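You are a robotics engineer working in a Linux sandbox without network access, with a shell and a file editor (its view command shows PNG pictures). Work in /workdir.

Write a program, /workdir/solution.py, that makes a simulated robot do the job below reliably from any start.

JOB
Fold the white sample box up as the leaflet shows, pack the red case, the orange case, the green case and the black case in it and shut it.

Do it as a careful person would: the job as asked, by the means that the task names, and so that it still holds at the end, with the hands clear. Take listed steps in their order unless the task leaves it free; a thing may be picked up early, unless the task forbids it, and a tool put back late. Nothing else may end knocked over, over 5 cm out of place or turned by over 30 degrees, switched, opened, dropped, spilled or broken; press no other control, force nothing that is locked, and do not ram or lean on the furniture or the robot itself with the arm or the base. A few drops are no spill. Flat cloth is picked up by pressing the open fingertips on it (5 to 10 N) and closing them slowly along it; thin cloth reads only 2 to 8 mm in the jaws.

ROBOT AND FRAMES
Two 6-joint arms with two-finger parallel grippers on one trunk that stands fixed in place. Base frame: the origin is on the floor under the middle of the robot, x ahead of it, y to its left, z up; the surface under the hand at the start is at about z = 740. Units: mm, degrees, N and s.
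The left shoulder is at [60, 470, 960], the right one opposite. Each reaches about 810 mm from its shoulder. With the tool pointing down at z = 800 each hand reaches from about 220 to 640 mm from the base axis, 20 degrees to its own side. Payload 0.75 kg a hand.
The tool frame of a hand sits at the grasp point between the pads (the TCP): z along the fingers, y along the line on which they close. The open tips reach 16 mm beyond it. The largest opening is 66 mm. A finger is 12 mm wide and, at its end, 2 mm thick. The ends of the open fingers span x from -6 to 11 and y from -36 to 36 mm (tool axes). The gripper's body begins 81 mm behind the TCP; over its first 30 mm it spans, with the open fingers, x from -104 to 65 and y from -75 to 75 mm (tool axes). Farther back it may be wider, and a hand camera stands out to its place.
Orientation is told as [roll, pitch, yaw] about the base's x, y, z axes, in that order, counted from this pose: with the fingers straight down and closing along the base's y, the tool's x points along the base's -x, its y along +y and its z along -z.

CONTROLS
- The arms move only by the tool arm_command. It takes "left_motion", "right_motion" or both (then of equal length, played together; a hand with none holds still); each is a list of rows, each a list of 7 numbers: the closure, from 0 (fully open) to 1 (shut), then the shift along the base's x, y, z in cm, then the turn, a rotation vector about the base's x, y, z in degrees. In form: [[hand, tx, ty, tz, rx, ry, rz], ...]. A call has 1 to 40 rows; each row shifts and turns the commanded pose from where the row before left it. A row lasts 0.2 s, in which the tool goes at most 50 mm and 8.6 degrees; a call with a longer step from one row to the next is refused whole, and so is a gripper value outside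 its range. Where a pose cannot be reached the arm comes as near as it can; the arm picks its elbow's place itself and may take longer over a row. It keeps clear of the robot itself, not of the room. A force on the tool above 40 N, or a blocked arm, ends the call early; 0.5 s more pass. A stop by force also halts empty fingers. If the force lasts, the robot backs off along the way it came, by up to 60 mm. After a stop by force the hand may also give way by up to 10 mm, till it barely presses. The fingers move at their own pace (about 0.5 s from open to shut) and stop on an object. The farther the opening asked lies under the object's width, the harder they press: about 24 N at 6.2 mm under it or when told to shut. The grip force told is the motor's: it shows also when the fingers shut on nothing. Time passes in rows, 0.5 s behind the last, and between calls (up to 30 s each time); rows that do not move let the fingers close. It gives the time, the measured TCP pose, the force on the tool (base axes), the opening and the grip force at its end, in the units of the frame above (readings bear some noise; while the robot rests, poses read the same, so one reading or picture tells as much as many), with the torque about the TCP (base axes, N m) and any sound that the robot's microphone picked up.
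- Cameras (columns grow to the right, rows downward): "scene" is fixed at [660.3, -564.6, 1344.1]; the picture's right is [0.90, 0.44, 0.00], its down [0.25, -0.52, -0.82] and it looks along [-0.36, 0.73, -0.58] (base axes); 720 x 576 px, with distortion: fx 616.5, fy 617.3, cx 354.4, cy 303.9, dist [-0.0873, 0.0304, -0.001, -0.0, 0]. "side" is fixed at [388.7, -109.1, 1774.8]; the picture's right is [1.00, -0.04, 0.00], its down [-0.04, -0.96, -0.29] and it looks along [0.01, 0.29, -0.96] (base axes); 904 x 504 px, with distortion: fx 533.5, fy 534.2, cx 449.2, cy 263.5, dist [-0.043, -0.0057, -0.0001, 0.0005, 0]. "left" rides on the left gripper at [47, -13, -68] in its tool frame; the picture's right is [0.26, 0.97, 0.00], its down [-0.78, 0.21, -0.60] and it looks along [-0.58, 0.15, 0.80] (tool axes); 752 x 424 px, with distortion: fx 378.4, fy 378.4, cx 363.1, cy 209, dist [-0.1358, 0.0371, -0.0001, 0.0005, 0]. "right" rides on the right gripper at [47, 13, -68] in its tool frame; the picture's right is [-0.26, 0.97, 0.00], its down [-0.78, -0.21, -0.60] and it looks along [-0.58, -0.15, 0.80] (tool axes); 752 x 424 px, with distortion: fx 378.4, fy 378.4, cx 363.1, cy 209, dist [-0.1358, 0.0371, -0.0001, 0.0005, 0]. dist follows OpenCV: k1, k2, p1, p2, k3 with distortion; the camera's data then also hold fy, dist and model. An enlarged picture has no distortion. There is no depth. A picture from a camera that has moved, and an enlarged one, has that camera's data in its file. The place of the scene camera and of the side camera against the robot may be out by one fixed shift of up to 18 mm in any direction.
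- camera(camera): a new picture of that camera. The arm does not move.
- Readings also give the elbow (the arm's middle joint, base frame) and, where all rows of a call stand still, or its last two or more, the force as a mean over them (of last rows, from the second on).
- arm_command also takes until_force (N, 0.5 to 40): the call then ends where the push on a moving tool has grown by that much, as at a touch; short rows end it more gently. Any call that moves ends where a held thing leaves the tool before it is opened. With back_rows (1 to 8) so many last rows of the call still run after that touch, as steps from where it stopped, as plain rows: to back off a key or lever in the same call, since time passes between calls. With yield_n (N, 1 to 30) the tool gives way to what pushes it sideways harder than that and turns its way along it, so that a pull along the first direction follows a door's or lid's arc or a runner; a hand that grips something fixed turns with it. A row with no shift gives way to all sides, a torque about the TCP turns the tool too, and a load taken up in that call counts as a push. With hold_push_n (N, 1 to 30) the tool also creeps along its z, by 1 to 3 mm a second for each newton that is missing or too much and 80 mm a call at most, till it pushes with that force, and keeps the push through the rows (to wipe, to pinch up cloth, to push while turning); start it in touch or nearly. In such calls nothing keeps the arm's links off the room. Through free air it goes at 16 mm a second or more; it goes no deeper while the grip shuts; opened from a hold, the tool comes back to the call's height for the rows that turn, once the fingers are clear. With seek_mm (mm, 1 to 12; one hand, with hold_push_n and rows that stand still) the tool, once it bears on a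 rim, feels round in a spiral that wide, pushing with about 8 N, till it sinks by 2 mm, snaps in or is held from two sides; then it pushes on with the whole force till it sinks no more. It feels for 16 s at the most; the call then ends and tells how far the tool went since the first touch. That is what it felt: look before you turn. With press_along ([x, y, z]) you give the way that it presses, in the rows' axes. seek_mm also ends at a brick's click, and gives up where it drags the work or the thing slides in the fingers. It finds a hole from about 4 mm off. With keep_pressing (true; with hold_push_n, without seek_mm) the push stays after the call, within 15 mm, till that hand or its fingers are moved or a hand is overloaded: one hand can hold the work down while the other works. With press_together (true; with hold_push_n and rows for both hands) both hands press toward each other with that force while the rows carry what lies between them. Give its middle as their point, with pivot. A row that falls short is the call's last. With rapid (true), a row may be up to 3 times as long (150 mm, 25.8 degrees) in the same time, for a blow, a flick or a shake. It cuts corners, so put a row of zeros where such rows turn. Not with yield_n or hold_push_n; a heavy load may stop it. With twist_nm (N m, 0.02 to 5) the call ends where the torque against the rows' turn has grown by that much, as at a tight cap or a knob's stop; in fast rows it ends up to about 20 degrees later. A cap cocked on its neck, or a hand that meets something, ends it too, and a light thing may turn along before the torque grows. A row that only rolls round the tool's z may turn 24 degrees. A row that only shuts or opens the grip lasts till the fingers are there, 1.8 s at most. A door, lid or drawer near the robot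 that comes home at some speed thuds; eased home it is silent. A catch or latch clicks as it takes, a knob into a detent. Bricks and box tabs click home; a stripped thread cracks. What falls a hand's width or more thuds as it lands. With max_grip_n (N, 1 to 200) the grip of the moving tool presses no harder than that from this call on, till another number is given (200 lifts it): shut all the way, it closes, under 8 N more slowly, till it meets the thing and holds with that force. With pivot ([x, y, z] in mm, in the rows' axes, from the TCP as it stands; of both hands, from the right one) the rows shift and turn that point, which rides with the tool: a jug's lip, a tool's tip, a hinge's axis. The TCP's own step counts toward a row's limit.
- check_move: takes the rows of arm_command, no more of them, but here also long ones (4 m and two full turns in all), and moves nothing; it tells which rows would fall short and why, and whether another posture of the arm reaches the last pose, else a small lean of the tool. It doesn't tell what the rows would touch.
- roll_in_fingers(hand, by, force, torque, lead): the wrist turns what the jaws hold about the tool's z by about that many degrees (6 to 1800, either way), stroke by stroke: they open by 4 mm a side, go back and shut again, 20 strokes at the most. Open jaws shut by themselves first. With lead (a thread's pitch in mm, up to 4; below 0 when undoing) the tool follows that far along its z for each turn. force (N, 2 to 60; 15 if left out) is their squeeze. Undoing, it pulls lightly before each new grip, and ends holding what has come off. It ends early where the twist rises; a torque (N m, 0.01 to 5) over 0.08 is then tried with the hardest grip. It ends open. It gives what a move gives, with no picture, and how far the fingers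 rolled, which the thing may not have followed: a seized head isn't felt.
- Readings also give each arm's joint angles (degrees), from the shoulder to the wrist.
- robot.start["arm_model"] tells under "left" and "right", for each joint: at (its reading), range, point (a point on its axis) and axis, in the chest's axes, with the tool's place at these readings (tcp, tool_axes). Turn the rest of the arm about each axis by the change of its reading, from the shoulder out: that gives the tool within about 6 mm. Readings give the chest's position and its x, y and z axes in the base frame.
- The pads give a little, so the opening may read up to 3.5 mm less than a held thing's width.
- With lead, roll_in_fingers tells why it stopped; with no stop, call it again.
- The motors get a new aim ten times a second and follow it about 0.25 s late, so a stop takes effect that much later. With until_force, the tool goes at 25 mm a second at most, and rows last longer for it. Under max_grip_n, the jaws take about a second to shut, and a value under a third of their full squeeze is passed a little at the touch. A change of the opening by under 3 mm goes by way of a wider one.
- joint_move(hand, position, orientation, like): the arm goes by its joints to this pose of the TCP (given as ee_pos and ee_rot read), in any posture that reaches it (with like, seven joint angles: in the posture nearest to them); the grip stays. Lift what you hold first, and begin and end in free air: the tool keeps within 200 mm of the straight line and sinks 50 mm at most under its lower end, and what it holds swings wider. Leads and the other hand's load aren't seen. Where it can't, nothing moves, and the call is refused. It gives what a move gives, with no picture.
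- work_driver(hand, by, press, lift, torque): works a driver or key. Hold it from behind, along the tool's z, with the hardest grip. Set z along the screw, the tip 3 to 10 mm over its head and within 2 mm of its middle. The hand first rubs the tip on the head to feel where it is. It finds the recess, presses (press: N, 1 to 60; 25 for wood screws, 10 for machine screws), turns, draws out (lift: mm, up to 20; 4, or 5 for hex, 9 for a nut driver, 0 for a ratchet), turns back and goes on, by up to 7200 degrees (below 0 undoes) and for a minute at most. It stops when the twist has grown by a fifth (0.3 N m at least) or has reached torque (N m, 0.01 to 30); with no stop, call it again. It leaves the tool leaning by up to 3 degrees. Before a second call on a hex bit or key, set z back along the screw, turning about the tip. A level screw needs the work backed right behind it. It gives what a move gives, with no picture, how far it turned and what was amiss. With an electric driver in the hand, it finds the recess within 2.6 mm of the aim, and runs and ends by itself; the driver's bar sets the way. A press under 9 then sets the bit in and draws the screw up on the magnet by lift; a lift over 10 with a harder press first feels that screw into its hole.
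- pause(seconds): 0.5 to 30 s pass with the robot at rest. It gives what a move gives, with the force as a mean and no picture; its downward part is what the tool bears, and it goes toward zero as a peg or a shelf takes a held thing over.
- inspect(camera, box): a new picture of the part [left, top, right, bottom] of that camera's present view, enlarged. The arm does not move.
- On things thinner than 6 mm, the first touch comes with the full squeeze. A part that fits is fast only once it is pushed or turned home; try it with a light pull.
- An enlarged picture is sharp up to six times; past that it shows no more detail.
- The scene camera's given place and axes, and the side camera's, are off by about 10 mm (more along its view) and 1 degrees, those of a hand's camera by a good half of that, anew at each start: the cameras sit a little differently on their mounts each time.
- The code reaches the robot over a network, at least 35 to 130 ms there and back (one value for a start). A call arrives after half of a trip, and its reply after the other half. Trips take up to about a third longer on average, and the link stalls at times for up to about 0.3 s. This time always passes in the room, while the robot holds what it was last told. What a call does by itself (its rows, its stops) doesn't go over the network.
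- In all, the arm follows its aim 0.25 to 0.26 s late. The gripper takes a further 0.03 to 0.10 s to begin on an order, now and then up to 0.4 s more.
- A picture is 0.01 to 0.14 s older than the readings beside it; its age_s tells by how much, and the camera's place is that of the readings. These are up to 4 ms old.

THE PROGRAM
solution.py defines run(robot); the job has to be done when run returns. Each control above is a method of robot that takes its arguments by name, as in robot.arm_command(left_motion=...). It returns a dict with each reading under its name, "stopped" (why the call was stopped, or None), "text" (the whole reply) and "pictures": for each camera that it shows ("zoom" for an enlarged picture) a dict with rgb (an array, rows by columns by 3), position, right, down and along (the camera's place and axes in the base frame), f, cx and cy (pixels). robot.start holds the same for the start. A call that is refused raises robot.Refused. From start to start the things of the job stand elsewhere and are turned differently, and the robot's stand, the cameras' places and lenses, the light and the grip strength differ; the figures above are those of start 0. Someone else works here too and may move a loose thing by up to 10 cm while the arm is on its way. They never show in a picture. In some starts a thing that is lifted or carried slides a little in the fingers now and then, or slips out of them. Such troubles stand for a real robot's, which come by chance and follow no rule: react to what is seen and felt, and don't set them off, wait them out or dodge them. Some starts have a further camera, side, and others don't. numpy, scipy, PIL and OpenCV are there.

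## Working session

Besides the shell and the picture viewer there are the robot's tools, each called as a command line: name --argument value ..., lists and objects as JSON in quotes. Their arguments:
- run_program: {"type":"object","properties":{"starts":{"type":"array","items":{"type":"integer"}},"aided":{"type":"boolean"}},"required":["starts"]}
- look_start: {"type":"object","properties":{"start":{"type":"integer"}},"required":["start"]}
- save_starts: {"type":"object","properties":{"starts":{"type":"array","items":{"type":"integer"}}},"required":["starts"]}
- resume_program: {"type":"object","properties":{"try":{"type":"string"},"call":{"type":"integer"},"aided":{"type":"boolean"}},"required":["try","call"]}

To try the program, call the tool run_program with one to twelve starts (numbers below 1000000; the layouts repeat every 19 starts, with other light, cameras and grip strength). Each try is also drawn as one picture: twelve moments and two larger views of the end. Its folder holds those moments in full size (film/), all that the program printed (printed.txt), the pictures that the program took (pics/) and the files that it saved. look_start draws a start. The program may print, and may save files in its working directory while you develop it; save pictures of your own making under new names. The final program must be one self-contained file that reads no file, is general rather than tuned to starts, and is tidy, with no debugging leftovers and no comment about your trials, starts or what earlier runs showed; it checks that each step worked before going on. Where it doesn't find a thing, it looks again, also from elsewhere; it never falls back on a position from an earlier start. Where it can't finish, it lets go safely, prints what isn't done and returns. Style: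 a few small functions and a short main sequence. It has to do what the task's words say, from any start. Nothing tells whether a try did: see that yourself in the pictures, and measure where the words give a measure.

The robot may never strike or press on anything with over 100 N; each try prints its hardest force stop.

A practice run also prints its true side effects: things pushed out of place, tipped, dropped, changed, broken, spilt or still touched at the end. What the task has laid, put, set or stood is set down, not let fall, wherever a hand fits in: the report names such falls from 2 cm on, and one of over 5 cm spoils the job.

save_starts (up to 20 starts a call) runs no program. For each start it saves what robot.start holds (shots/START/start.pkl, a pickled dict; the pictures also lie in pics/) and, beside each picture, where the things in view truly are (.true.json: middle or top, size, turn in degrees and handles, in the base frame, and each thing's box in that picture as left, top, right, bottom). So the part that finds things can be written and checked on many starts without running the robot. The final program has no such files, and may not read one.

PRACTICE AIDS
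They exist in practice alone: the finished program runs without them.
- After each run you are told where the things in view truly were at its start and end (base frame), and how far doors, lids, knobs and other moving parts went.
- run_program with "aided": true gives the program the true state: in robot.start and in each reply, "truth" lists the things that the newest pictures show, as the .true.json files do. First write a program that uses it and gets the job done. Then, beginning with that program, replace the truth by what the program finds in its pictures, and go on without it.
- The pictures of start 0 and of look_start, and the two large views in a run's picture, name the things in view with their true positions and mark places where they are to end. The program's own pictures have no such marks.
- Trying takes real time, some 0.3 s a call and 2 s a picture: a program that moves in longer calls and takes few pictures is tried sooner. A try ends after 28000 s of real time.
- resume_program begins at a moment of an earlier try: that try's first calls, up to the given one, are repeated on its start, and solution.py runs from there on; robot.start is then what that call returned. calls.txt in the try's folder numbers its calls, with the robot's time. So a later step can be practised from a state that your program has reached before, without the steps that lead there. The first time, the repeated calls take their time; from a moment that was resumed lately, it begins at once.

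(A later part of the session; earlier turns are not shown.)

View /workdir/v/m.png

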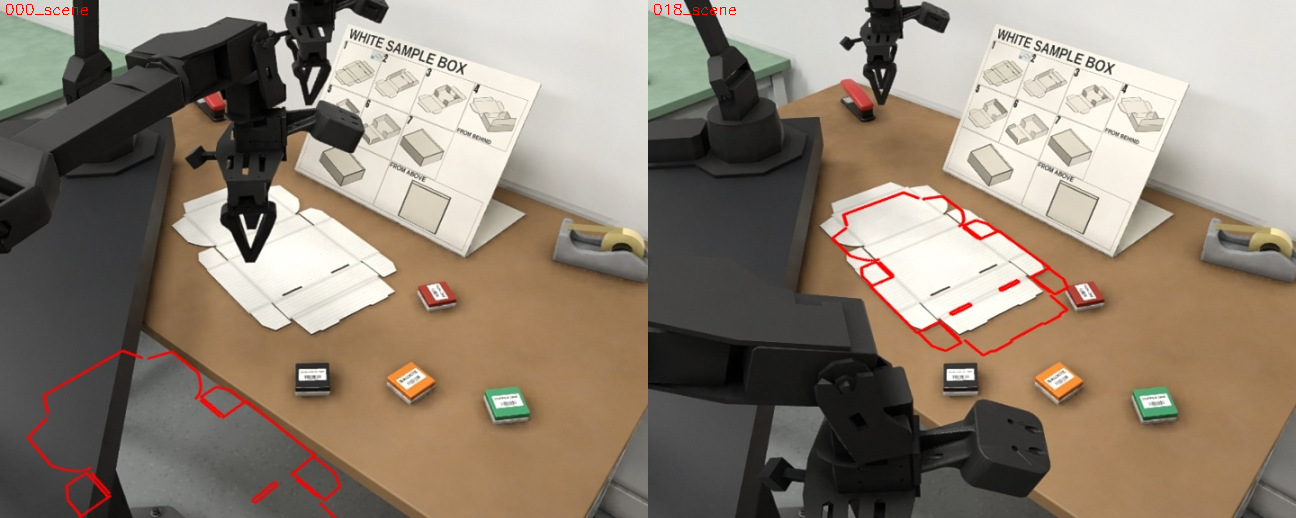

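```bash
cd /workdir && cat build.sh && wc -l src/*.py && cat src/d_see.py
```

```text
cat src/[a-k]_*.py src/dev.py ${1:-exp.py} > solution.py; python3 -c "import ast;ast.parse(open('solution.py').read())"
    80 src/a_geo.py
   306 src/b_arm.py
   139 src/c_box.py
   398 src/d_see.py
    92 src/dev.py
    26 src/dev0.py
   210 src/e_fold.py
   413 src/f_steps.py
   237 src/g_pack.py
   175 src/h_lid.py
    26 src/kin0.py
   111 src/model0.py
  2213 total
# ---------------------------------------------------------------- seeing
SURE = .55                                  # share of the box's edges that a picture must confirm


def camera_pose(picture):
    return frame(np.array([picture['right'], picture['down'], picture['along']]).T, picture['position'])


def project(picture, camera, points):
    p = (np.asarray(points) - camera[:3, 3]) @ camera[:3, :3]
    depth = np.maximum(p[..., 2], 1e-3)
    x, y = p[..., 0] / depth, p[..., 1] / depth
    k1, k2, p1, p2, k3 = picture.get('dist', np.zeros(5))
    r = np.minimum(x * x + y * y, 3)
    scale = 1 + r * (k1 + r * (k2 + r * k3))
    u = x * scale + 2 * p1 * x * y + p2 * (r + 2 * x * x)
    v = y * scale + 2 * p2 * x * y + p1 * (r + 2 * y * y)
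    return np.stack([picture['f'] * u + picture['cx'], picture.get('fy', picture['f']) * v + picture['cy']], -1)


def sample(image, pixels):
    pixels = np.clip(pixels, -9, 9999).astype('f4')
    return cv2.remap(image, pixels[..., 0], pixels[..., 1], cv2.INTER_LINEAR, borderMode=cv2.BORDER_REPLICATE)


def disc(size):
    return cv2.getStructuringElement(cv2.MORPH_ELLIPSE, (size, size))


def hue(rgb):
    return rgb / (rgb.sum(-1, keepdims=True) + 1.)


def warmth(hues):
    return hues[..., 0] - hues[..., 2]


class View:
    """A picture prepared for finding the card's edges: card is paler than the table and its own cut faces, even in shade."""

    def __init__(self, name, picture):
        self.name, self.picture = name, picture
        rgb = picture['rgb'].astype('f4')
        blue = cv2.GaussianBlur(rgb[..., 2], (0, 0), .8)
        top = np.percentile(blue, 97)
        pale = cv2.GaussianBlur(np.minimum((rgb[..., 2] + 4) / (rgb[..., 0] + 4), 1.1), (0, 0), .8)
        self.white, self.crisp = pale + .2 * blue / top, .25 * pale + .85 * blue / top
        self.bright = cv2.GaussianBlur(rgb.max(2), (0, 0), .8) / top
        dark = cv2.morphologyEx((self.bright < .36).astype('u1'), cv2.MORPH_OPEN, disc(13))
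        self.robot = cv2.dilate(dark, disc(9))

    def normals(self, camera, points, along, outward):
        """Pixels of edge points, the edges' normals there, and pixels moved along them per mm in x, y, z."""
        pixels = project(self.picture, camera, points)
        slopes = np.stack([project(self.picture, camera, points + e * .1) - pixels for e in np.eye(3)], 2) * 10
        tangent = unit(np.einsum('nij,nj->ni', slopes, along))
        normal = np.c_[tangent[:, 1], -tangent[:, 0]]
        normal *= np.sign(np.einsum('ni,nij,nj->n', normal, slopes, outward))[:, None]
        return pixels, normal, np.einsum('ni,nij->nj', normal, slopes)

    def inside(self, pixels):
        return ((pixels > 3) & (pixels < np.array(self.white.shape[::-1]) - 4)).all(-1)

    def clear(self, pixels):
        """Which pixels lie in the picture and off the robot."""
        rows = pixels if pixels.ndim == 3 else np.r_[pixels, [[0, 0]]][None]
        return self.inside(pixels) & (sample(self.robot, rows) == 0).ravel()[:pixels[..., 0].size].reshape(pixels.shape[:-1])

    def steps(self, pixels, normal, reach, fingers=False):
        """Distance along each normal to the likeliest step from light to dark, and its height (0 for none)."""
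        span = np.arange(-np.ceil(reach.max()) - 2, np.ceil(reach.max()) + 2.1, .5)
        line = pixels[:, None] + normal[:, None] * span[:, None]
        images = [np.minimum(self.bright, .6)] * 2 if fingers else (self.white, self.crisp)
        values = np.array([sample(image, line) for image in images])
        drop, fine = (values[..., :-4] - values[..., 4:]) * (self.inside(line) if fingers else self.clear(line))[:, 2:-2]
        span, rows = span[2:-2], np.arange(len(pixels))
        nearness = np.where(abs(span) <= reach[:, None], 1 - .5 * (span / reach[:, None]) ** 2, 0)
        best = np.clip(np.argmax((np.minimum(drop, .22) + .05 * drop) * nearness, 1), 2, len(span) - 3)
        for _ in range(3):
            uphill = np.sign(fine[rows, best + 1] - fine[rows, best - 1]).astype(int)
            best = np.clip(best + uphill * (fine[rows, best + uphill] > fine[rows, best]), 2, len(span) - 3)
        a, b, c = (fine[rows, best + k] for k in (-1, 0, 1))
        offset, height = span[best] + .25 * np.clip((a - c) / (a - 2 * b + c - 1e-9), -2, 2), np.maximum(b, drop[rows, best])
        return offset, height * ((height > .07) & (a > 0) & (c > 0) & (abs(offset) < reach + 1))


def level_grid(centre, reach, height, step):
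    """Points on a level plane round a centre; rows run along x and columns along y."""
    span = np.arange(-reach, reach + step / 2, step)
    return np.stack(np.meshgrid(centre[0] + span, centre[1] + span, [height], indexing='ij'), -1)[:, :, 0]


def slot(name):
    """Where a crease's angle sits in the state."""
    return 5 + NAMES.index(name)


def carried(owners, creases):
    """Which of these panels turn with any of the creases."""
    return CARRIED_BY[owners][:, [NAMES.index(name) - 1 for name in creases]].any(1)


class World:
    """Joint estimate of the box's pose, its crease angles and the errors of arms and cameras."""
    POSE, ANGLES = slice(0, 6), slice(6, 20)
    ERRORS = {'left': slice(20, 37), 'right': slice(37, 54), 'scene': slice(54, 60), 'side': slice(60, 66)}

    def __init__(self, robot):
        self.robot = robot
        self.state = np.zeros(66)
        fixed = [12, 12, 20, 1, 1, 1]
        self.cov = np.diag(np.r_[np.zeros(20), ARM_SIGMA, ARM_SIGMA, fixed, fixed] ** 2)
        self.arms = {side: Arm(robot, side, self.state[self.ERRORS[side]]) for side in ('left', 'right')}
        self.left, self.right = self.arms.values()
        self.left.partner, self.right.partner = self.right, self.left
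        self.misses = {name: 0 for name in ('scene', 'side') if name in robot.start['pictures']}
        self.calibrated, self.cases, self.station, self.room, self.table_hue = [], {}, None, None, None

    def box(self, state=None):
        s = self.state if state is None else state
        return frame(turn(Z * s[5]), s[:3])

    def frames(self, state=None):
        s = self.state if state is None else state
        return panel_frames(self.box(s), s[self.ANGLES])

    def corners(self):
        return np.concatenate([apply(pose, np.c_[outline, np.zeros(len(outline))])
                               for pose, (*_, outline) in zip(self.frames(), PANELS.values())])

    def angle(self, name):
        return self.state[slot(name)]

    def expect(self, name, angle, sigma):
        k = slot(name)
        self.state[k], self.cov[k], self.cov[:, k] = angle, 0, 0
        self.cov[k, k] = sigma ** 2

    def doubt(self, sigma, *names):
        for name in names:
            self.expect(name, self.angle(name), sigma)

    def loosen(self, shift, spin):
        """Allow for the box having slid on the table."""
        self.cov[[0, 1, 5], [0, 1, 5]] += np.array([shift, shift, spin]) ** 2
        k = 6 + np.flatnonzero(CARRIED_BY[1:] @ (abs(self.state[self.ANGLES]) > 3))
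        self.cov[k, k] += 1.2 ** 2

    def place(self, x, y, yaw):
        self.state[self.POSE] = x, y, TABLE + HALF, 0, 0, yaw

    def view(self, name, points=None, margin=0.):
        """A new picture; from a fixed camera, an enlarged one of the place round these points."""
        if name in self.arms:
            k = np.arange(66)[self.ERRORS[name]][:11]
            self.cov[k, k] += np.r_[.03, .03, .03, .08, .08, .08, 0, 0, .3, .3, .3] ** 2
        elif points is not None:
            whole = self.robot.start['pictures'][name]
            size = np.array(whole['rgb'].shape[1::-1])
            around = np.concatenate([points + margin * way for way in (X, -X, Y, -Y)])
            pixels = np.clip(project(whole, self.camera(name, whole), around), 0, size)
            half = size * np.clip(np.ptp(pixels, axis=0) / size / 2, .09, .5).max()
            middle = np.clip((pixels.min(0) + pixels.max(0)) / 2, half, size - half)
            part = [int(round(v)) for v in np.r_[middle - half, middle + half]]
            return View(name, self.robot.inspect(camera=name, box=part)['pictures']['zoom'])
        return View(name, self.robot.camera(camera=name)['pictures'][name])

    def camera(self, name, picture, state=None):
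        errors = (self.state if state is None else state)[self.ERRORS[name]]
        if name not in self.arms:
            return camera_pose(picture) @ frame(turn(errors[3:]), errors[:3])
        arm = self.arms[name]
        q = solve_joints(arm.shoulder, camera_pose(picture) @ np.linalg.inv(arm.mount))
        return arm.true_tool(q, errors) @ arm.true_mount(errors)

    def pixels(self, view, points):
        return project(view.picture, self.camera(view.name, view.picture), points)

    def pose_slopes(self, pose_of, part):
        """How a pose shifts and turns with each number of one part of the state."""
        pose, slopes = pose_of(self.state), np.zeros((6, 66))
        for k in range(66)[part]:
            slopes[:, k] = gap(pose, pose_of(self.state + .05 * (np.arange(66) == k))) / .05
        return slopes

    @staticmethod
    def rigid_rows(slope, points, centre):
        return np.c_[slope, np.radians(np.cross(points - centre, slope))]

    def card_rows(self, view, state, camera, slopes):
        """Pixels and normals of the visible card edges, and how they move with the state."""
        frames = self.frames(state)
        owners, points, along, outward = box_edges(frames, camera)
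        pixels, normal, slope = view.normals(camera, points, along, outward)
        rows = -self.rigid_rows(slope, points, camera[:3, 3]) @ slopes
        rows[:, self.POSE] = self.rigid_rows(slope, points, state[:3])
        for k, panel in enumerate(NAMES[1:]):
            point, axis = crease(panel)
            moment = np.radians(np.cross(points - apply(frames[k + 1], point), slope))
            rows[:, 6 + k] = moment @ frames[k + 1][:3, :3] @ axis * CARRIED_BY[owners, k]
        keep = view.clear(pixels)
        return pixels[keep], normal[keep], rows[keep], owners[keep]

    def finger_rows(self, view, state, mount, slopes):
        points, along, inward = finger_edges(self.arms[view.name].width)
        pixels, normal, slope = view.normals(mount, points, along, inward)
        rows, keep = -self.rigid_rows(slope, points, mount[:3, 3]) @ slopes, view.inside(pixels)
        return pixels[keep], normal[keep], rows[keep], np.zeros(keep.sum(), int)

    def fit(self, view, state, widest, skip=(), fingers=False):
        """Pull the estimate onto the edges in a picture; gives state, covariance, and hit and panel per edge point."""
        def camera(s):
            return self.arms[view.name].true_mount(s[part]) if fingers else self.camera(view.name, view.picture, s)

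        part = self.ERRORS[view.name]
        slopes = self.pose_slopes(camera, part)
        for limit in [r for r in (45, 45, 30, 30, 20, 20, 14, 10, 7, 5, 3, 3) if r <= widest]:
            edges = (self.finger_rows if fingers else self.card_rows)(view, state, camera(state), slopes)
            pixels, normal, rows, owners = (values[~carried(edges[3], skip)] for values in edges)
            if len(pixels) < 12:
                return self.state.copy(), self.cov, np.zeros(0, bool), np.zeros(0, int)
            reach = np.minimum(3 + 2.5 * np.sqrt(np.einsum('ij,ij->i', rows @ self.cov, rows)), limit)
            offset, height = view.steps(pixels, normal, reach, fingers)
            target, miss = offset + rows @ (state - self.state), offset * .5
            for _ in range(4):
                weight = (height > 0) / (1 + (miss / (reach / 4)) ** 2) / (1 + reach / 3) ** 2
                cov = np.linalg.solve(np.eye(66) + self.cov @ ((rows.T * weight) @ rows), self.cov)
                change = cov @ (rows.T @ (weight * target))
                miss = target - rows @ change
            state = self.state + change
        return state, (cov + cov.T) / 2, (height > 0) & (abs(miss) < 1.3), owners

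    def search(self, view, shift, spin, skip):
        """The few poses of the box, this near to the present one, whose edges best match the picture."""
        camera, step = self.camera(view.name, view.picture), 3 if shift < 60 else 5
        owners, points, _, outward = box_edges(self.frames(), camera)
        chosen, eye, count = np.flatnonzero(~carried(owners, skip))[::step - 1], camera[:3, 3], int(shift / step)
        grid = level_grid(self.state, shift + 350, TABLE + 3, step)
        pixels = self.pixels(view, grid)
        white = np.where(view.clear(pixels), sample(view.white, pixels), np.float32('nan'))
        windows, found = np.lib.stride_tricks.sliding_window_view(white, (2 * count + 1,) * 2), []
        for yaw in np.arange(-spin, spin + 1, 2.5):
            sides = []
            for probe in (-step - .5, step + .5):
                rays = apply(about(self.state[:3], Z * yaw), points[chosen] + outward[chosen] * probe) - eye
                cells = (eye + rays * (TABLE + 3 - eye[2]) / rays[:, 2:] - grid[0, 0])[:, :2] / step - count
                sides.append(windows[tuple(np.clip(cells.round(), 0, len(windows) - 1).astype(int).T)])
            score = np.nansum(np.clip(sides[0] - sides[1], 0, .25) - .08, 0)
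            found.append((score.max(), yaw, *(np.array(divmod(score.argmax(), len(score))) - count) * step))
        peaks = sorted(f for k, f in enumerate(found) if f == max(found[max(k - 2, 0):k + 3]))[-3:]
        return [self.state + np.r_[x, y, 0, 0, 0, yaw, np.zeros(60)]
                for score, yaw, x, y in peaks if score >= min(peaks[-1][0], .7 * peaks[-1][0])]

    def likeliest(self, view, state, guesses):
        """The three guesses at some crease angles whose edges show best in the picture."""
        camera, scores = self.camera(view.name, view.picture, state), []
        for guess in guesses:
            owners, *edges = box_edges(self.frames(self.guessed(state, guess)), camera)
            pixels, normal, _ = view.normals(camera, *edges)
            keep = carried(owners, guess) & view.clear(pixels)
            heights = view.steps(pixels[keep], normal[keep], np.full(keep.sum(), 2.5))[1] if keep.any() else 0
            scores.append(np.sum(np.minimum(heights, .25) - .06))
        peaks = [k for k in np.argsort(scores) if scores[k] == max(scores[max(k - 2, 0):k + 3])]
        return [guesses[k] for k in peaks[-3:]]

    @staticmethod
    def guessed(state, guess):
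        out = state.copy()
        out[[slot(name) for name in guess]] = list(guess.values())
        return out

    def look(self, view, guesses=({},), shift=0, spin=0, widest=14, subject=()):
        """Update the estimate from a picture, seeking the box this far round its place and trying guesses at some
        crease angles. Tells whether its edges were found, those of the subject or the first guessed panel among them."""
        before, fits, loose = (self.state.copy(), self.cov.copy()), [], guesses[0]
        subject = [*subject, *loose][:1]
        RECORD(self, view, guesses, shift, spin, widest)  #D
        if shift:
            self.loosen(shift / 2, spin / 2)
        starts = self.search(view, shift, spin, loose) if shift else [before[0]]
        if loose:
            poses = [self.fit(view, start, widest, loose) for start in starts]
            starts = [max(poses, key=lambda fit: fit[2].sum() - .5 * len(fit[2]))[0]]
        for guess in self.likeliest(view, starts[0], guesses) if loose else guesses:
            for panel, angle in guess.items():
                self.expect(panel, angle, 5)
            for start in starts:
                state, cov, hits, owners = self.fit(view, self.guessed(start, guess), widest)
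                own = hits[carried(owners, subject)] if subject else hits
                share = min(hits.sum() / max(len(hits), 40 + shift), own.sum() / max(len(own), 24) + .15)
                fits.append((hits.sum() - .5 * len(hits) + 30 * (share > SURE), share, state, cov))
        _, share, state, cov = max(fits, key=lambda fit: fit[0])
        DEBUG(self, view, state, share)  #D
        self.state[:], self.cov = (state, cov) if share > SURE else before
        return share > SURE

    def aim(self, arm, point, distance=250., spin=0., lean=(0, 0)):
        """Point a hand's camera at a point, leaning the hand outward as far as its reach needs."""
        outward, poses = turn(Z * heading(point - arm.shoulder)), []
        for far in np.arange(0, 1.5, .25):
            pose = hand_pose(Z * 0, outward @ [lean[0] + far * .7, lean[1], -1], outward @ turn(Z * spin / (1 + far)) @ Y)
            poses.append(arm.viewing(pose, point, distance + 60 * far))
        arm.swing(max(poses, key=lambda pose: min(arm.slack(pose), 2)), OPEN)

    def calibrate(self, arm):
        """Learn where a hand and its camera truly are by looking at the box from several sides."""
        views, good = [(270, 0, (0, 0)), (220, 50, (.1, .5)), (220, -50, (.1, -.5)), (200, 0, (-.2, 0)), (200, 90, (.6, 0))], 0
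        for distance, spin, lean in views:
            self.aim(arm, apply(self.box(), (0, -10, 0)), distance, spin, lean)
            view = self.view(arm.side)
            if not good:
                state, cov, hits, _ = self.fit(view, self.state.copy(), 45, fingers=True)
                if hits.sum() > .45 * max(len(hits), 30):
                    self.state[:], self.cov = state, cov
            good += good and self.look(view, widest=45) or self.look(view, shift=57, spin=12, widest=45) or \
                self.look(view, shift=140, spin=30, widest=45)
        log('calibrated', good, arm.errors)  #D
        if good < 3:
            raise Failed(f'the {arm.side} camera did not find the box')
        self.calibrated.append(arm)

    def glance(self, patience, guesses, shift, spin):
        """Seek the box with the fixed cameras, leaving out those that have lately missed it this often."""
        for name in sorted(self.misses, key=self.misses.get):
            if self.misses[name] < patience:
                if self.look(self.view(name, self.corners(), shift), guesses, shift, spin):
                    self.misses[name] = 0
                    return True
                self.misses[name] += 1
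        return False

    def track(self, arm, guesses=({},), shift=27, spin=12):
        """Find the box anew after touching it: with a fixed camera if one sees it, and then with the hand's."""
        subject = list(guesses[0])[:1]
        middle = np.r_[np.multiply(PANELS[(subject + ['bottom'])[0]][1], .8), 15]
        found = self.glance(2, guesses, shift, spin)
        if found and self.look(self.view(arm.side), widest=20, subject=subject):
            return
        for turned in (0, 40, -40):
            self.aim(arm, apply(self.box(), middle), 225 + shift, turned)
            if self.look(self.view(arm.side), guesses, 0 if found and not turned else shift, spin, 20):
                return
            found = found or self.glance(9, guesses, *((220, 180) if turned else (130, 45)))
            shift, spin = (27, 12) if found else (130, 45)
        if not found:
            raise Failed('the box was lost from sight')

    def card_at(self, arm, points, distance, lean=0.):
        """At what share of these points of the box's frame a hand's camera sees card rather than table."""
        points = apply(self.box(), points)
        self.aim(arm, points.mean(0), distance, lean=(lean, 0))
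        view = self.view(arm.side)
        pixels = self.pixels(view, points)
        hues = hue(sample(cv2.blur(view.picture['rgb'], (3, 3)), pixels[None]))[0][view.clear(pixels)]
        STRIP(view, pixels, hues)  #D
        return np.mean(warmth(hues) < .6 * warmth(self.table_hue)) if len(hues) else 1.


# ---------------------------------------------------------------- the table and the cases
CASE, LABEL = (46., 17.), (34., 22.)        # a case's width and height, and its label's sides
COLOURS = {'red': (.67, .28, .23), 'orange': (.93, .57, .25), 'green': (.34, .62, .45), 'black': (.2, .18, .17)}
WORKSPACE = np.array([450., 0., TABLE])


def tint(paint):
    """Hue and brightness of a paint, given as a share of the label's white."""
    strength = np.linalg.norm(paint - paint.mean())
    return np.r_[unit(paint - paint.mean()) * max(strength - .04, 0) / (strength + .06), paint.max()]


def cases_in(world, view, centre=WORKSPACE, reach=560, top=TABLE + CASE[1]):
    """The cases in a picture, found by their white labels: colour -> pose on the table."""
    grid, found = level_grid(centre, reach, top, 1.), []
    pixels = world.pixels(view, grid)
    rgb = sample(view.picture['rgb'], pixels).astype('f4') * view.inside(pixels)[..., None]
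    pale = cv2.morphologyEx(rgb.min(2), cv2.MORPH_CLOSE, disc(3))
    for level in np.linspace(.4, .85, 10) * pale.max():
        for outline in cv2.findContours((pale > level).astype('u1'), cv2.RETR_LIST, cv2.CHAIN_APPROX_SIMPLE)[0]:
            (column, row), sides, angle = cv2.minAreaRect(outline)
            misfit = np.hypot(max(sides) - LABEL[0], min(sides) - LABEL[1])
            if misfit > 7 or cv2.contourArea(cv2.convexHull(outline)) < .82 * np.prod(sides):
                continue
            pose = frame(turn(Z * (90 * (sides[0] > sides[1]) - angle)), grid[0, 0] * [1, 1, 0] + [row, column, TABLE])
            ring, label = (apply(pose, [(x, y * s, 0) for x in np.linspace(-14, 14, 8) for s in (-1, 1)]) for y in (17, 8))
            ring, label = (sample(rgb, (points - grid[0, 0])[None, :, 1::-1])[0] for points in (ring, label))
            white = np.percentile(label, 70, axis=0) + 1
            paint = np.median(ring, 0) / white
            misfit += 25 * (ring / white).std(0).mean() + 20 * max(paint.min() - .45, 0)
            near = min(np.linalg.norm((pose[:3, 3] - arm.shoulder)[:2]) for arm in world.arms.values()) < 800
            if misfit < 8 and paint.min() < .65 and white.min() > .55 * pale.max() and near:
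                found.append((misfit, pose, paint))
    found.sort(key=lambda case: case[0])
    found = [case for k, case in enumerate(found) if all(np.linalg.norm((case[1] - other[1])[:3, 3]) > 30 for other in found[:k])]
    PAINTS(found)  #D
    unlike = np.array([[np.linalg.norm(tint(paint) - tint(np.array(usual))) for *_, paint in found] for usual in COLOURS.values()])
    return {list(COLOURS)[i]: found[k][1] for i, k in zip(*linear_sum_assignment(np.minimum(unlike, .34))) if unlike[i, k] < .34}
```

```bash
cd /workdir && cat src/f_steps.py
```

```text
# ---------------------------------------------------------------- the tray
FINGER_PLACES = {'side+': (138, 0), 'side-': (-138, 0), 'front': (0, -168)}     # where fingers get at flat walls
FOLDS = {  # length of the flap, angle at which it should stay, angle to which it is bent for that
    'side': (42.8, 78, 146), 'rim': (47.1, 12, 146), 'wing': (34.6, 85, 160), 'flap': (35.5, 45, 100)}
KNACKS = [  # tried in turn on a flat flap's edge: roll of the hand, its inward push, its squeeze and its speed
    (0, 5, 12, 35), (0, 6, 13, 35), (-.7, 5, 12, 35), (0, 8, 12, 50), (.7, 5, 12, 35), (0, 7, 15, 35)]


def outlooks(world):
    """Pictures of the table: from the fixed cameras with the arms out of the way, then from the hands."""
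    for arm in world.arms.values():
        arm.park()
    yield from map(world.view, world.misses)
    for arm in world.arms.values():
        for x, y in ((420, 200), (420, 0), (560, 100)):
            world.aim(arm, np.array([x, y * arm.sign, TABLE]), 380)
            yield world.view(arm.side)
        arm.park()


def find_blank(world):
    first = [View(name, world.robot.start['pictures'][name]) for name in world.misses]
    for view in itertools.chain(first, outlooks(world)):
        for y in (150, -150):
            world.place(430, y, 0)
            if world.look(view, shift=260, spin=180):
                return
    raise Failed('the flat box was not found')


def outline(points):
    return cv2.convexHull(np.array(points, 'f4')[:, :2].copy())


def depth_in(hull, point):
    return cv2.pointPolygonTest(hull, (float(point[0]), float(point[1])), True)


def crowding_of(world):
    """A measure of how far things at some points would be in the way of the box, or of fingers beside it, at a pose."""
    shape = outline(apply(np.linalg.inv(world.box()), world.corners()))
    fingers = np.array([place for name, place in FINGER_PLACES.items() if world.angle(name) < 60] + [(0, 0)])

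    def crowding(pose, points):
        return sum(max(depth_in(shape, point) + 42, 65 - np.linalg.norm(point[:2] - fingers, axis=1).min(), 0)
                   for point in apply(np.linalg.inv(pose), np.reshape(points, (-1, 3))))

    return crowding


def case_places(world, but=None):
    return [case[:3, 3] for colour, case in world.cases.items() if colour != but]


def choose_station(world, arm):
    """A pose for folding, near the blank's own: well within the arm's reach, off the robot and clear of the cases."""
    def cost(pose):
        across, along, _ = apply(np.linalg.inv(box), pose[:3, 3])
        return max(across * np.sign(box[0, 0]), .3 * abs(across)) + .2 * abs(along) + 3 * max(380 - pose[0, 3], 0) + \
            .5 * crowding(pose, case_places(world)) + 1.5 * max(np.linalg.norm((pose[:3, 3] - arm.shoulder)[:2]) - 415, 0)

    box, crowding = world.box(), crowding_of(world)
    return min((frame(box[:3, :3], spot) for spot in level_grid((400, 230 * arm.sign), 110, box[2, 3], 10).reshape(-1, 3)), key=cost)


def map_table(world, views):
    """Note the table's hue, taken from round the blank, and the spots where there is room for a case."""
    grid = level_grid(WORKSPACE, 300, TABLE, 5.)
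    bare = np.zeros(grid.shape[:2], 'u1')
    cv2.fillConvexPoly(bare, ((outline(world.corners())[:, 0] - grid[0, 0, :2]) / 5)[:, ::-1].round().astype('i4'), 1)
    rim = cv2.dilate(bare, disc(13)) > bare
    hues = np.array([np.where(view.clear(pixels)[..., None], hue(sample(cv2.blur(view.picture['rgb'], (3, 3)), pixels)), 9)
                     for view in views for pixels in [world.pixels(view, grid)]])
    world.table_hue = np.median(hues[:, rim][hues[:, rim, 0] < 9], 0)
    bare |= (np.linalg.norm(hues - world.table_hue, axis=-1) < .06).any(0)
    bare |= np.any([np.linalg.norm(grid - place, axis=-1) < 45 for place in case_places(world) + [Z]], 0)
    bare = cv2.erode(cv2.morphologyEx(bare, cv2.MORPH_CLOSE, disc(9)), disc(15))
    world.room = grid[::4, ::4][bare[::4, ::4] > 0]


def survey(world):
    """Find the box, the cases and the free table, and choose a place for folding."""
    find_blank(world)
    world.right.park()
    world.calibrate(world.left)
    world.left.park()
    views = list(map(world.view, world.misses))
    for view in views:
        world.look(view, shift=27, spin=6)
        note_cases(world, view)
    map_table(world, views)
    world.station = choose_station(world, world.left)
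    log('station', world.station[:2, 3], {c: p[:2, 3] for c, p in world.cases.items()}, world.table_hue * 100, len(world.room))  #D


def attempt(move, arm, *details):
    """Make a move on the box; if the arm is stopped, let go and rise."""
    try:
        return move(arm, *details)
    except Failed as failure:
        log('FAIL', failure)  #D
        arm.retreat()


def handiest(arm, poses_for, box):
    """The slack that a move on the box leaves the joints, and the stance that suits it better."""
    def merit(stance):
        poses = poses_for(box, stance)
        return min(5, *map(arm.slack, poses)) - .001 * abs(arm.joints_for(poses[0])[5]), stance

    return max(map(merit, (1, -1)))


def rolling(name, box, stance):
    """Poses that a hand passes through in a stroke."""
    return [jaws(flat_hinge(box, name), stance, INNER, -22, 0, roll, 40)[0] for roll in (0, 30, 40, 45, 50)]


def drag(arm, start, end):
    """Slide the empty box over the table with the fingertips pressed on its bottom."""
    def at(point, z, push=0., pull=0.):
        pose, width, force = jaws(frame(turn(Z * heading(start - arm.shoulder)), point), 1, MIDDLE, 0, z, 0, 30, push)
        return pose, width, force + pull * unit(end - start)

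    perform(arm, [(0, [at(start, 70)]), (100, [at(start, 9)]), (50, [at(start, 1), at(start, HALF, 10)]),
                  (80, [at(start + (end - start) * share, HALF, 10, 4) for share in (.1, 1)] + [at(end, HALF, 10)]),
                  (100, [at(end, 4), at(end, 70)])])


def slide(arm, start, end, walls, hold=.5):
    """Pinch one of these side walls, which sets it upright, and slide the box to another pose."""
    grips = [hand_pose((np.sign(PANELS[wall][1][0]) * 88, 5, 22), (0, -sin(tilt), -cos(tilt)), X * stance)
             for tilt in (0, 10, -10, 20, -20, 30, -30) for wall in walls for stance in (1, -1)]
    stages = [advance(start, gap(start, end) * share) for share in (0, .5, 1)]
    grip = max(grips, key=lambda grip: min(6, *(arm.slack(pose @ grip) for pose in stages)) -
               .1 * max(np.ptp([arm.joints_for(pose @ grip)[5] for pose in stages]) - 150, 0))
    arm.swing(shifted(start @ grip, Z * 45), 32)
    arm.follow([start @ grip])
    arm.follow([start @ grip], 0)
    arm.follow([pose @ grip for pose in stages[1:]], speed=110, free=False)
    arm.wait(hold)
    arm.follow([arm.tip], 26, free=False)
    arm.follow([shifted(arm.tip, Z * 60)], free=False)


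def bring(world, arm, goal, spin=12, near=28):
    """Bring the box to a pose unless it is near it. While it is flat, it is only shifted."""
    for slack in (1, 1.3, 1.6):
        box, walls = world.box(), [wall for wall in ('side+', 'side-') if world.angle(wall) > 65]
        end = frame((goal if walls else box)[:3, :3], np.r_[goal[:2, 3], box[2, 3]])
        there = np.linalg.norm(gap(box, end)[:2]) < near * slack and abs(gap(box, end)[5]) < spin * slack
        make_room(world, box if there else end)
        if there:
            return
        log('bring', gap(box, end))  #D
        if walls:
            attempt(slide, arm, box, end, walls)
        else:
            attempt(drag, arm, box[:3, 3], end[:3, 3])
        world.place(*end[:2, 3], heading(end[:, 0]))
        world.doubt(4, *walls)
        world.track(arm)


def flat_hinge(box, name):
    return hinge(panel_frames(box, np.zeros(len(NAMES) - 1)), name)


def bring_for(world, arm, poses_for):
    """Bring the box to its station, turned just so far that the wrist suits a move. Gives the stance for the move."""
    def cost(pose):
        return abs(gap(world.station, pose)[5]) + 16 * pose[0, 1] - 20 * handiest(arm, poses_for, pose)[0]

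    goal = min((world.station @ frame(turn(Z * spin)) for spin in range(-48, 49, 6)), key=cost)
    bring(world, arm, goal, *((16, 28) if handiest(arm, poses_for, world.box())[0] > 0 else (4, 14)))
    return handiest(arm, poses_for, world.box())[1]


def angles_of(name):
    """Guesses at where a flap stays after it was worked on. An ear leans its wall, and a wall may bend its ears out."""
    if 'ear' in name:
        return [{name: angle, PANELS[name][0]: wall} for wall in range(66, 100, 4) for angle in range(-64, 105, 4)]
    ears = [child for child in NAMES if PANELS[child][0] == name and 'ear' in child]
    return [{name: angle, **dict.fromkeys(ears, out)} for out in ((0, -14, -28, -45) if ears else (0,))
            for angle in range(72 if out else -6, 108, 3)]


def knack_for(name, rest, count):
    """A flap that has begun to rise needs less force. So does the rim, since more would buckle the crease beyond it."""
    if name == 'rim':
        return (0, -.7, .7)[count % 3], 2 + count // 3, 8 + count // 3, 35
    return KNACKS[count % len(KNACKS)] if rest < 8 else (0, 4, 10, 35) if rest < 20 else (0, 2, 8, 35)


def fold(world, name):
    """Work a flap over, stroke by stroke, until it stays up."""
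    arm, (length, wanted, peak) = world.left, FOLDS[name.strip('+-')]
    spare = 4
    for count in range(18):
        rest = world.angle(name) + .86 * world.angle('inner') * (name == 'rim')
        if rest > wanted + 2 * min(spare, 0):
            return
        spare -= rest > 20
        stance = bring_for(world, arm, functools.partial(rolling, name))
        place = hinge(world.frames(), name)
        log('fold', name, '%.0f' % rest, stance)  #D
        if rest > 58 and peak > 146:
            attempt(sweep, arm, place, stance, length, rest, peak, 10)
        else:
            hold = 10 if 'side' in name and rest > 20 else .5
            attempt(stroke, arm, place, stance, length, rest, min(peak, 146), hold, knack_for(name, rest, count))
        world.track(arm, angles_of(name))
    raise Failed(f'the {name} fold does not stay up')


def sweep_ear(world, arm, name, *details):
    def poses_for(box, stance):
        return [point[0] for point in ear_path(box, name, *details, stance)[3][1][:16:5]]

    stance = bring_for(world, arm, poses_for)
    log('ear', name, details[1:])  #D
    attempt(perform, arm, ear_path(world.box(), name, *details, stance))
    world.track(arm, angles_of(name), 36, 25)


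def fold_ear(world, name):
    """Sweep an ear in, and then past its place so that it stays square to its wall. A back ear that leans out
    would jam the back wall."""
    far, (wanted, peak) = False, (86, 155) if 'back' in name else (79, 149)
    for count in range(7):
        if far and world.angle(name) > wanted - 3 * count:
            return
        far = world.angle(name) > 48
        start, goal = (55, peak) if far else (world.angle(name) - 3, 126)
        sweep_ear(world, world.left, name, EAR_SWEEPS[int(far)], start, goal)
    raise Failed(f'the {name} does not stay in')


def square_side(world, name):
    """Hold a side wall upright for a while, since folding its ears has leaned it out."""
    attempt(slide, world.left, world.box(), world.box(), [name], 10)
    world.expect(name, 84, 4)
    world.track(world.left)


FRONT_MOVES = {  # path, hand, leans of the hand with the best first, and usual details of the path
    'pin': (pin_path, 'left', (15, 5), (76,)), 'raise': (raise_path, 'right', (30, 35, 40), (0, 15)),
    'roll': (roll_path, 'right', (30, 35, 40), (55, 85)), 'press': (press_path, 'left', (8, 14, 0), (-3,)),
    'tuck': (tuck_path, 'right', (45, 50, 55), ())}


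def front_way(world, box, move):
    """How easy the best way of making a move on the front wall is, its stance and its lean."""
    path, side, leans, details = FRONT_MOVES[move]
    arm, rated = world.arms[side], []
    for (rank, lean), stance in itertools.product(enumerate(leans), (1, -1)):
        poses = [point[0] for point in path(flat_hinge(box, 'front'), stance, lean, *details)]
        inward = poses[-1][:3, 0] @ box[:3, 0] * arm.sign < 0
        rated.append((min(arm.ease(poses[1:-1:2] + poses[-1:]), 4) - .1 * rank - 1.5 * (not inward), stance, lean))
    return max(rated)


def front_station(world):
    """A pose near the box's own, clear of the cases, at which one hand reaches the front wall and the other the bottom."""
    def cost(pose):
        move = gap(box, pose)
        return .15 * np.linalg.norm(move[:2]) + .2 * abs(move[5]) + .15 * pose[1, 3] + \
            .2 * sum(crowding(advance(box, move * share), case_places(world)) for share in (.35, .7, 1))

    box, crowding = world.box(), crowding_of(world)
    poses = [frame(turn(Z * yaw), spot) for yaw in (15, 25, 35, 45) for spot in level_grid((400, 140, 0), 100, box[2, 3], 20).reshape(-1, 3)
             if spot[0] > 330 and np.linalg.norm(spot - world.right.shoulder) < 790]
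    for pose in sorted(poses, key=cost):
        if all(front_way(world, pose, move)[0] > 2 for move in ('roll', 'raise', 'pin', 'press')):
            return pose
    raise Failed('there is no place where both hands reach the box')


def front_angles(world):
    """Angles of the front wall and of the inner wall against the table."""
    return world.angle('front'), sum(map(world.angle, ('front', 'rim', 'inner')))


def front_path(world, move):
    """The path of a move as a function of its details, for the box's pose at that time."""
    _, stance, lean = front_way(world, world.box(), move)
    log(move, _, stance, lean, np.array(front_angles(world)))  #D
    return lambda *details: FRONT_MOVES[move][0](flat_hinge(world.box(), 'front'), stance, lean, *details)


def pin(arm, world, inside):
    """Hold the box's bottom down."""
    path = front_path(world, 'pin')(inside)
    perform(arm, [(0, path[:1]), (100, path[1:2]), (50, path[2:])])
    where(world, arm, 'pin')  #D
    return True


def approach(arm, world, move, *more):
    """Look at the front wall from the start of a move and go in; gives the rest of its path."""
    path_for = front_path(world, move)
    arm.swing(path_for(*front_angles(world), *more)[0][0], OPEN)
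    world.loosen(3, 1.5)
    world.look(world.view(arm.side), widest=20)
    CHEAT(world)  #D
    path = path_for(*front_angles(world), *more)
    perform(arm, [(100, path[:2])])
    arm.settle(path[1][0], 2, 2)
    return path[2:]


def raise_front(arm, world):
    path = approach(arm, world, 'raise')
    perform(arm, [(45, path[:-3])])
    arm.wait(8)
    perform(arm, [(70, path[-3:])])


def roll(arm, world):
    """Turn the inner wall down. Unless its tabs drop in by themselves, lead them over the slots while the other hand
    presses on the wall's top."""
    *path, loosen, squeeze = approach(arm, world, 'roll')
    perform(arm, [(35, path)])
    SNAP(arm, 'pr')  #D
    if arm.width < 14:
        perform(arm, [(15, [loosen])])
        SNAP(arm, 'ps')  #D
        arm.partner.retreat(0)
        for aside in itertools.takewhile(lambda _: not world.robot.clicked, (0, -5, 5)):
            middle = apply(np.linalg.inv(flat_hinge(world.box(), 'front')), arm.tip[:3, 3])[1]
            with pressing(arm.partner, world, middle + aside):
                for _ in range(2):
                    if not world.robot.clicked:
                        perform(arm, [(15, [squeeze] * 3 + [loosen])])
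                        SNAP(arm, 'ps')  #D
    else:
        arm.wait(3)
    arm.follow([arm.tip], 40, 50, free=False)
    arm.retreat()


@contextlib.contextmanager
def pressing(arm, world, middle):
    """Keep pressing on the front wall's top."""
    log('  middle %.1f' % middle)  #D
    path = front_path(world, 'press')(middle)
    perform(arm, [(0, path[:1]), (100, path[1:2])])
    arm.settle(path[1][0], 1.5, 2)
    perform(arm, [(30, path[2:])])
    SNAP(arm, 'pp')  #D
    yield
    perform(arm, [(60, path[2::-1])])


def press_home(arm, world, middle):
    with pressing(arm, world, middle):
        arm.wait(.5)


def calibrate_both(world):
    for arm in world.arms.values():
        if arm not in world.calibrated:
            arm.partner.park()
            world.calibrate(arm)


LOCKED = {'front': 89.4, 'rim': 80, 'inner': 99}
SPRUNG = [{'front': front, 'rim': rim, 'inner': inner}
          for rim, inner in ((15, 0), (38, 0), (62, 0), (56, 36), (55, 62), (37, 70)) for front in range(0, 72, 3)]
BEFORE_WALL = [(x, -80, 44) for x in range(-60, 61, 5)]


def check_front(world):
    """Tells whether the front wall stands; if it has sprung back, notes how far."""
    for name in NAMES[1:5]:
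        world.expect(name, 86, 5)
    if not world.robot.clicked:
        world.track(world.left, SPRUNG + [LOCKED] * 3)
        if world.card_at(world.left, BEFORE_WALL, 240) > .5:
            if world.angle('front') > 72:
                world.track(world.left, SPRUNG)
            return False
    for name, angle in (LOCKED | dict.fromkeys(NAMES[1:5], 89)).items():
        world.expect(name, angle, 1.5)
    world.track(world.left)
    return True


def lock_front(world):
    """Raise the front wall and roll the inner wall down over the ears until its tabs click home."""
    left, right = world.left, world.right
    world.station = front_station(world)
    log('station', world.station[:2, 3], heading(world.station[:, 0]))  #D
    presses, standing = 0, world.angle('front') > 80
    for count in range(11):
        if world.robot.clicked or presses > 2 and standing:
            log('LOCKED', presses, world.robot.clicked)  #D
            return
        bring(world, left, world.station, 7, 14)
        calibrate_both(world)
        right.park()
        if standing:
            attempt(press_home, left, world, (-3, -7, 1)[presses % 3])
            presses += 1
        else:
            move, inside = (raise_front, 48) if world.angle('front') < max(45 - 7 * count, 23) else (roll, 76)
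            if attempt(pin, left, world, inside):
                attempt(move, right, world)
                left.retreat(0)
            right.park()
        standing = check_front(world)
        SNAP(left, 'pz')  #D
    raise Failed('the front wall does not lock')
```

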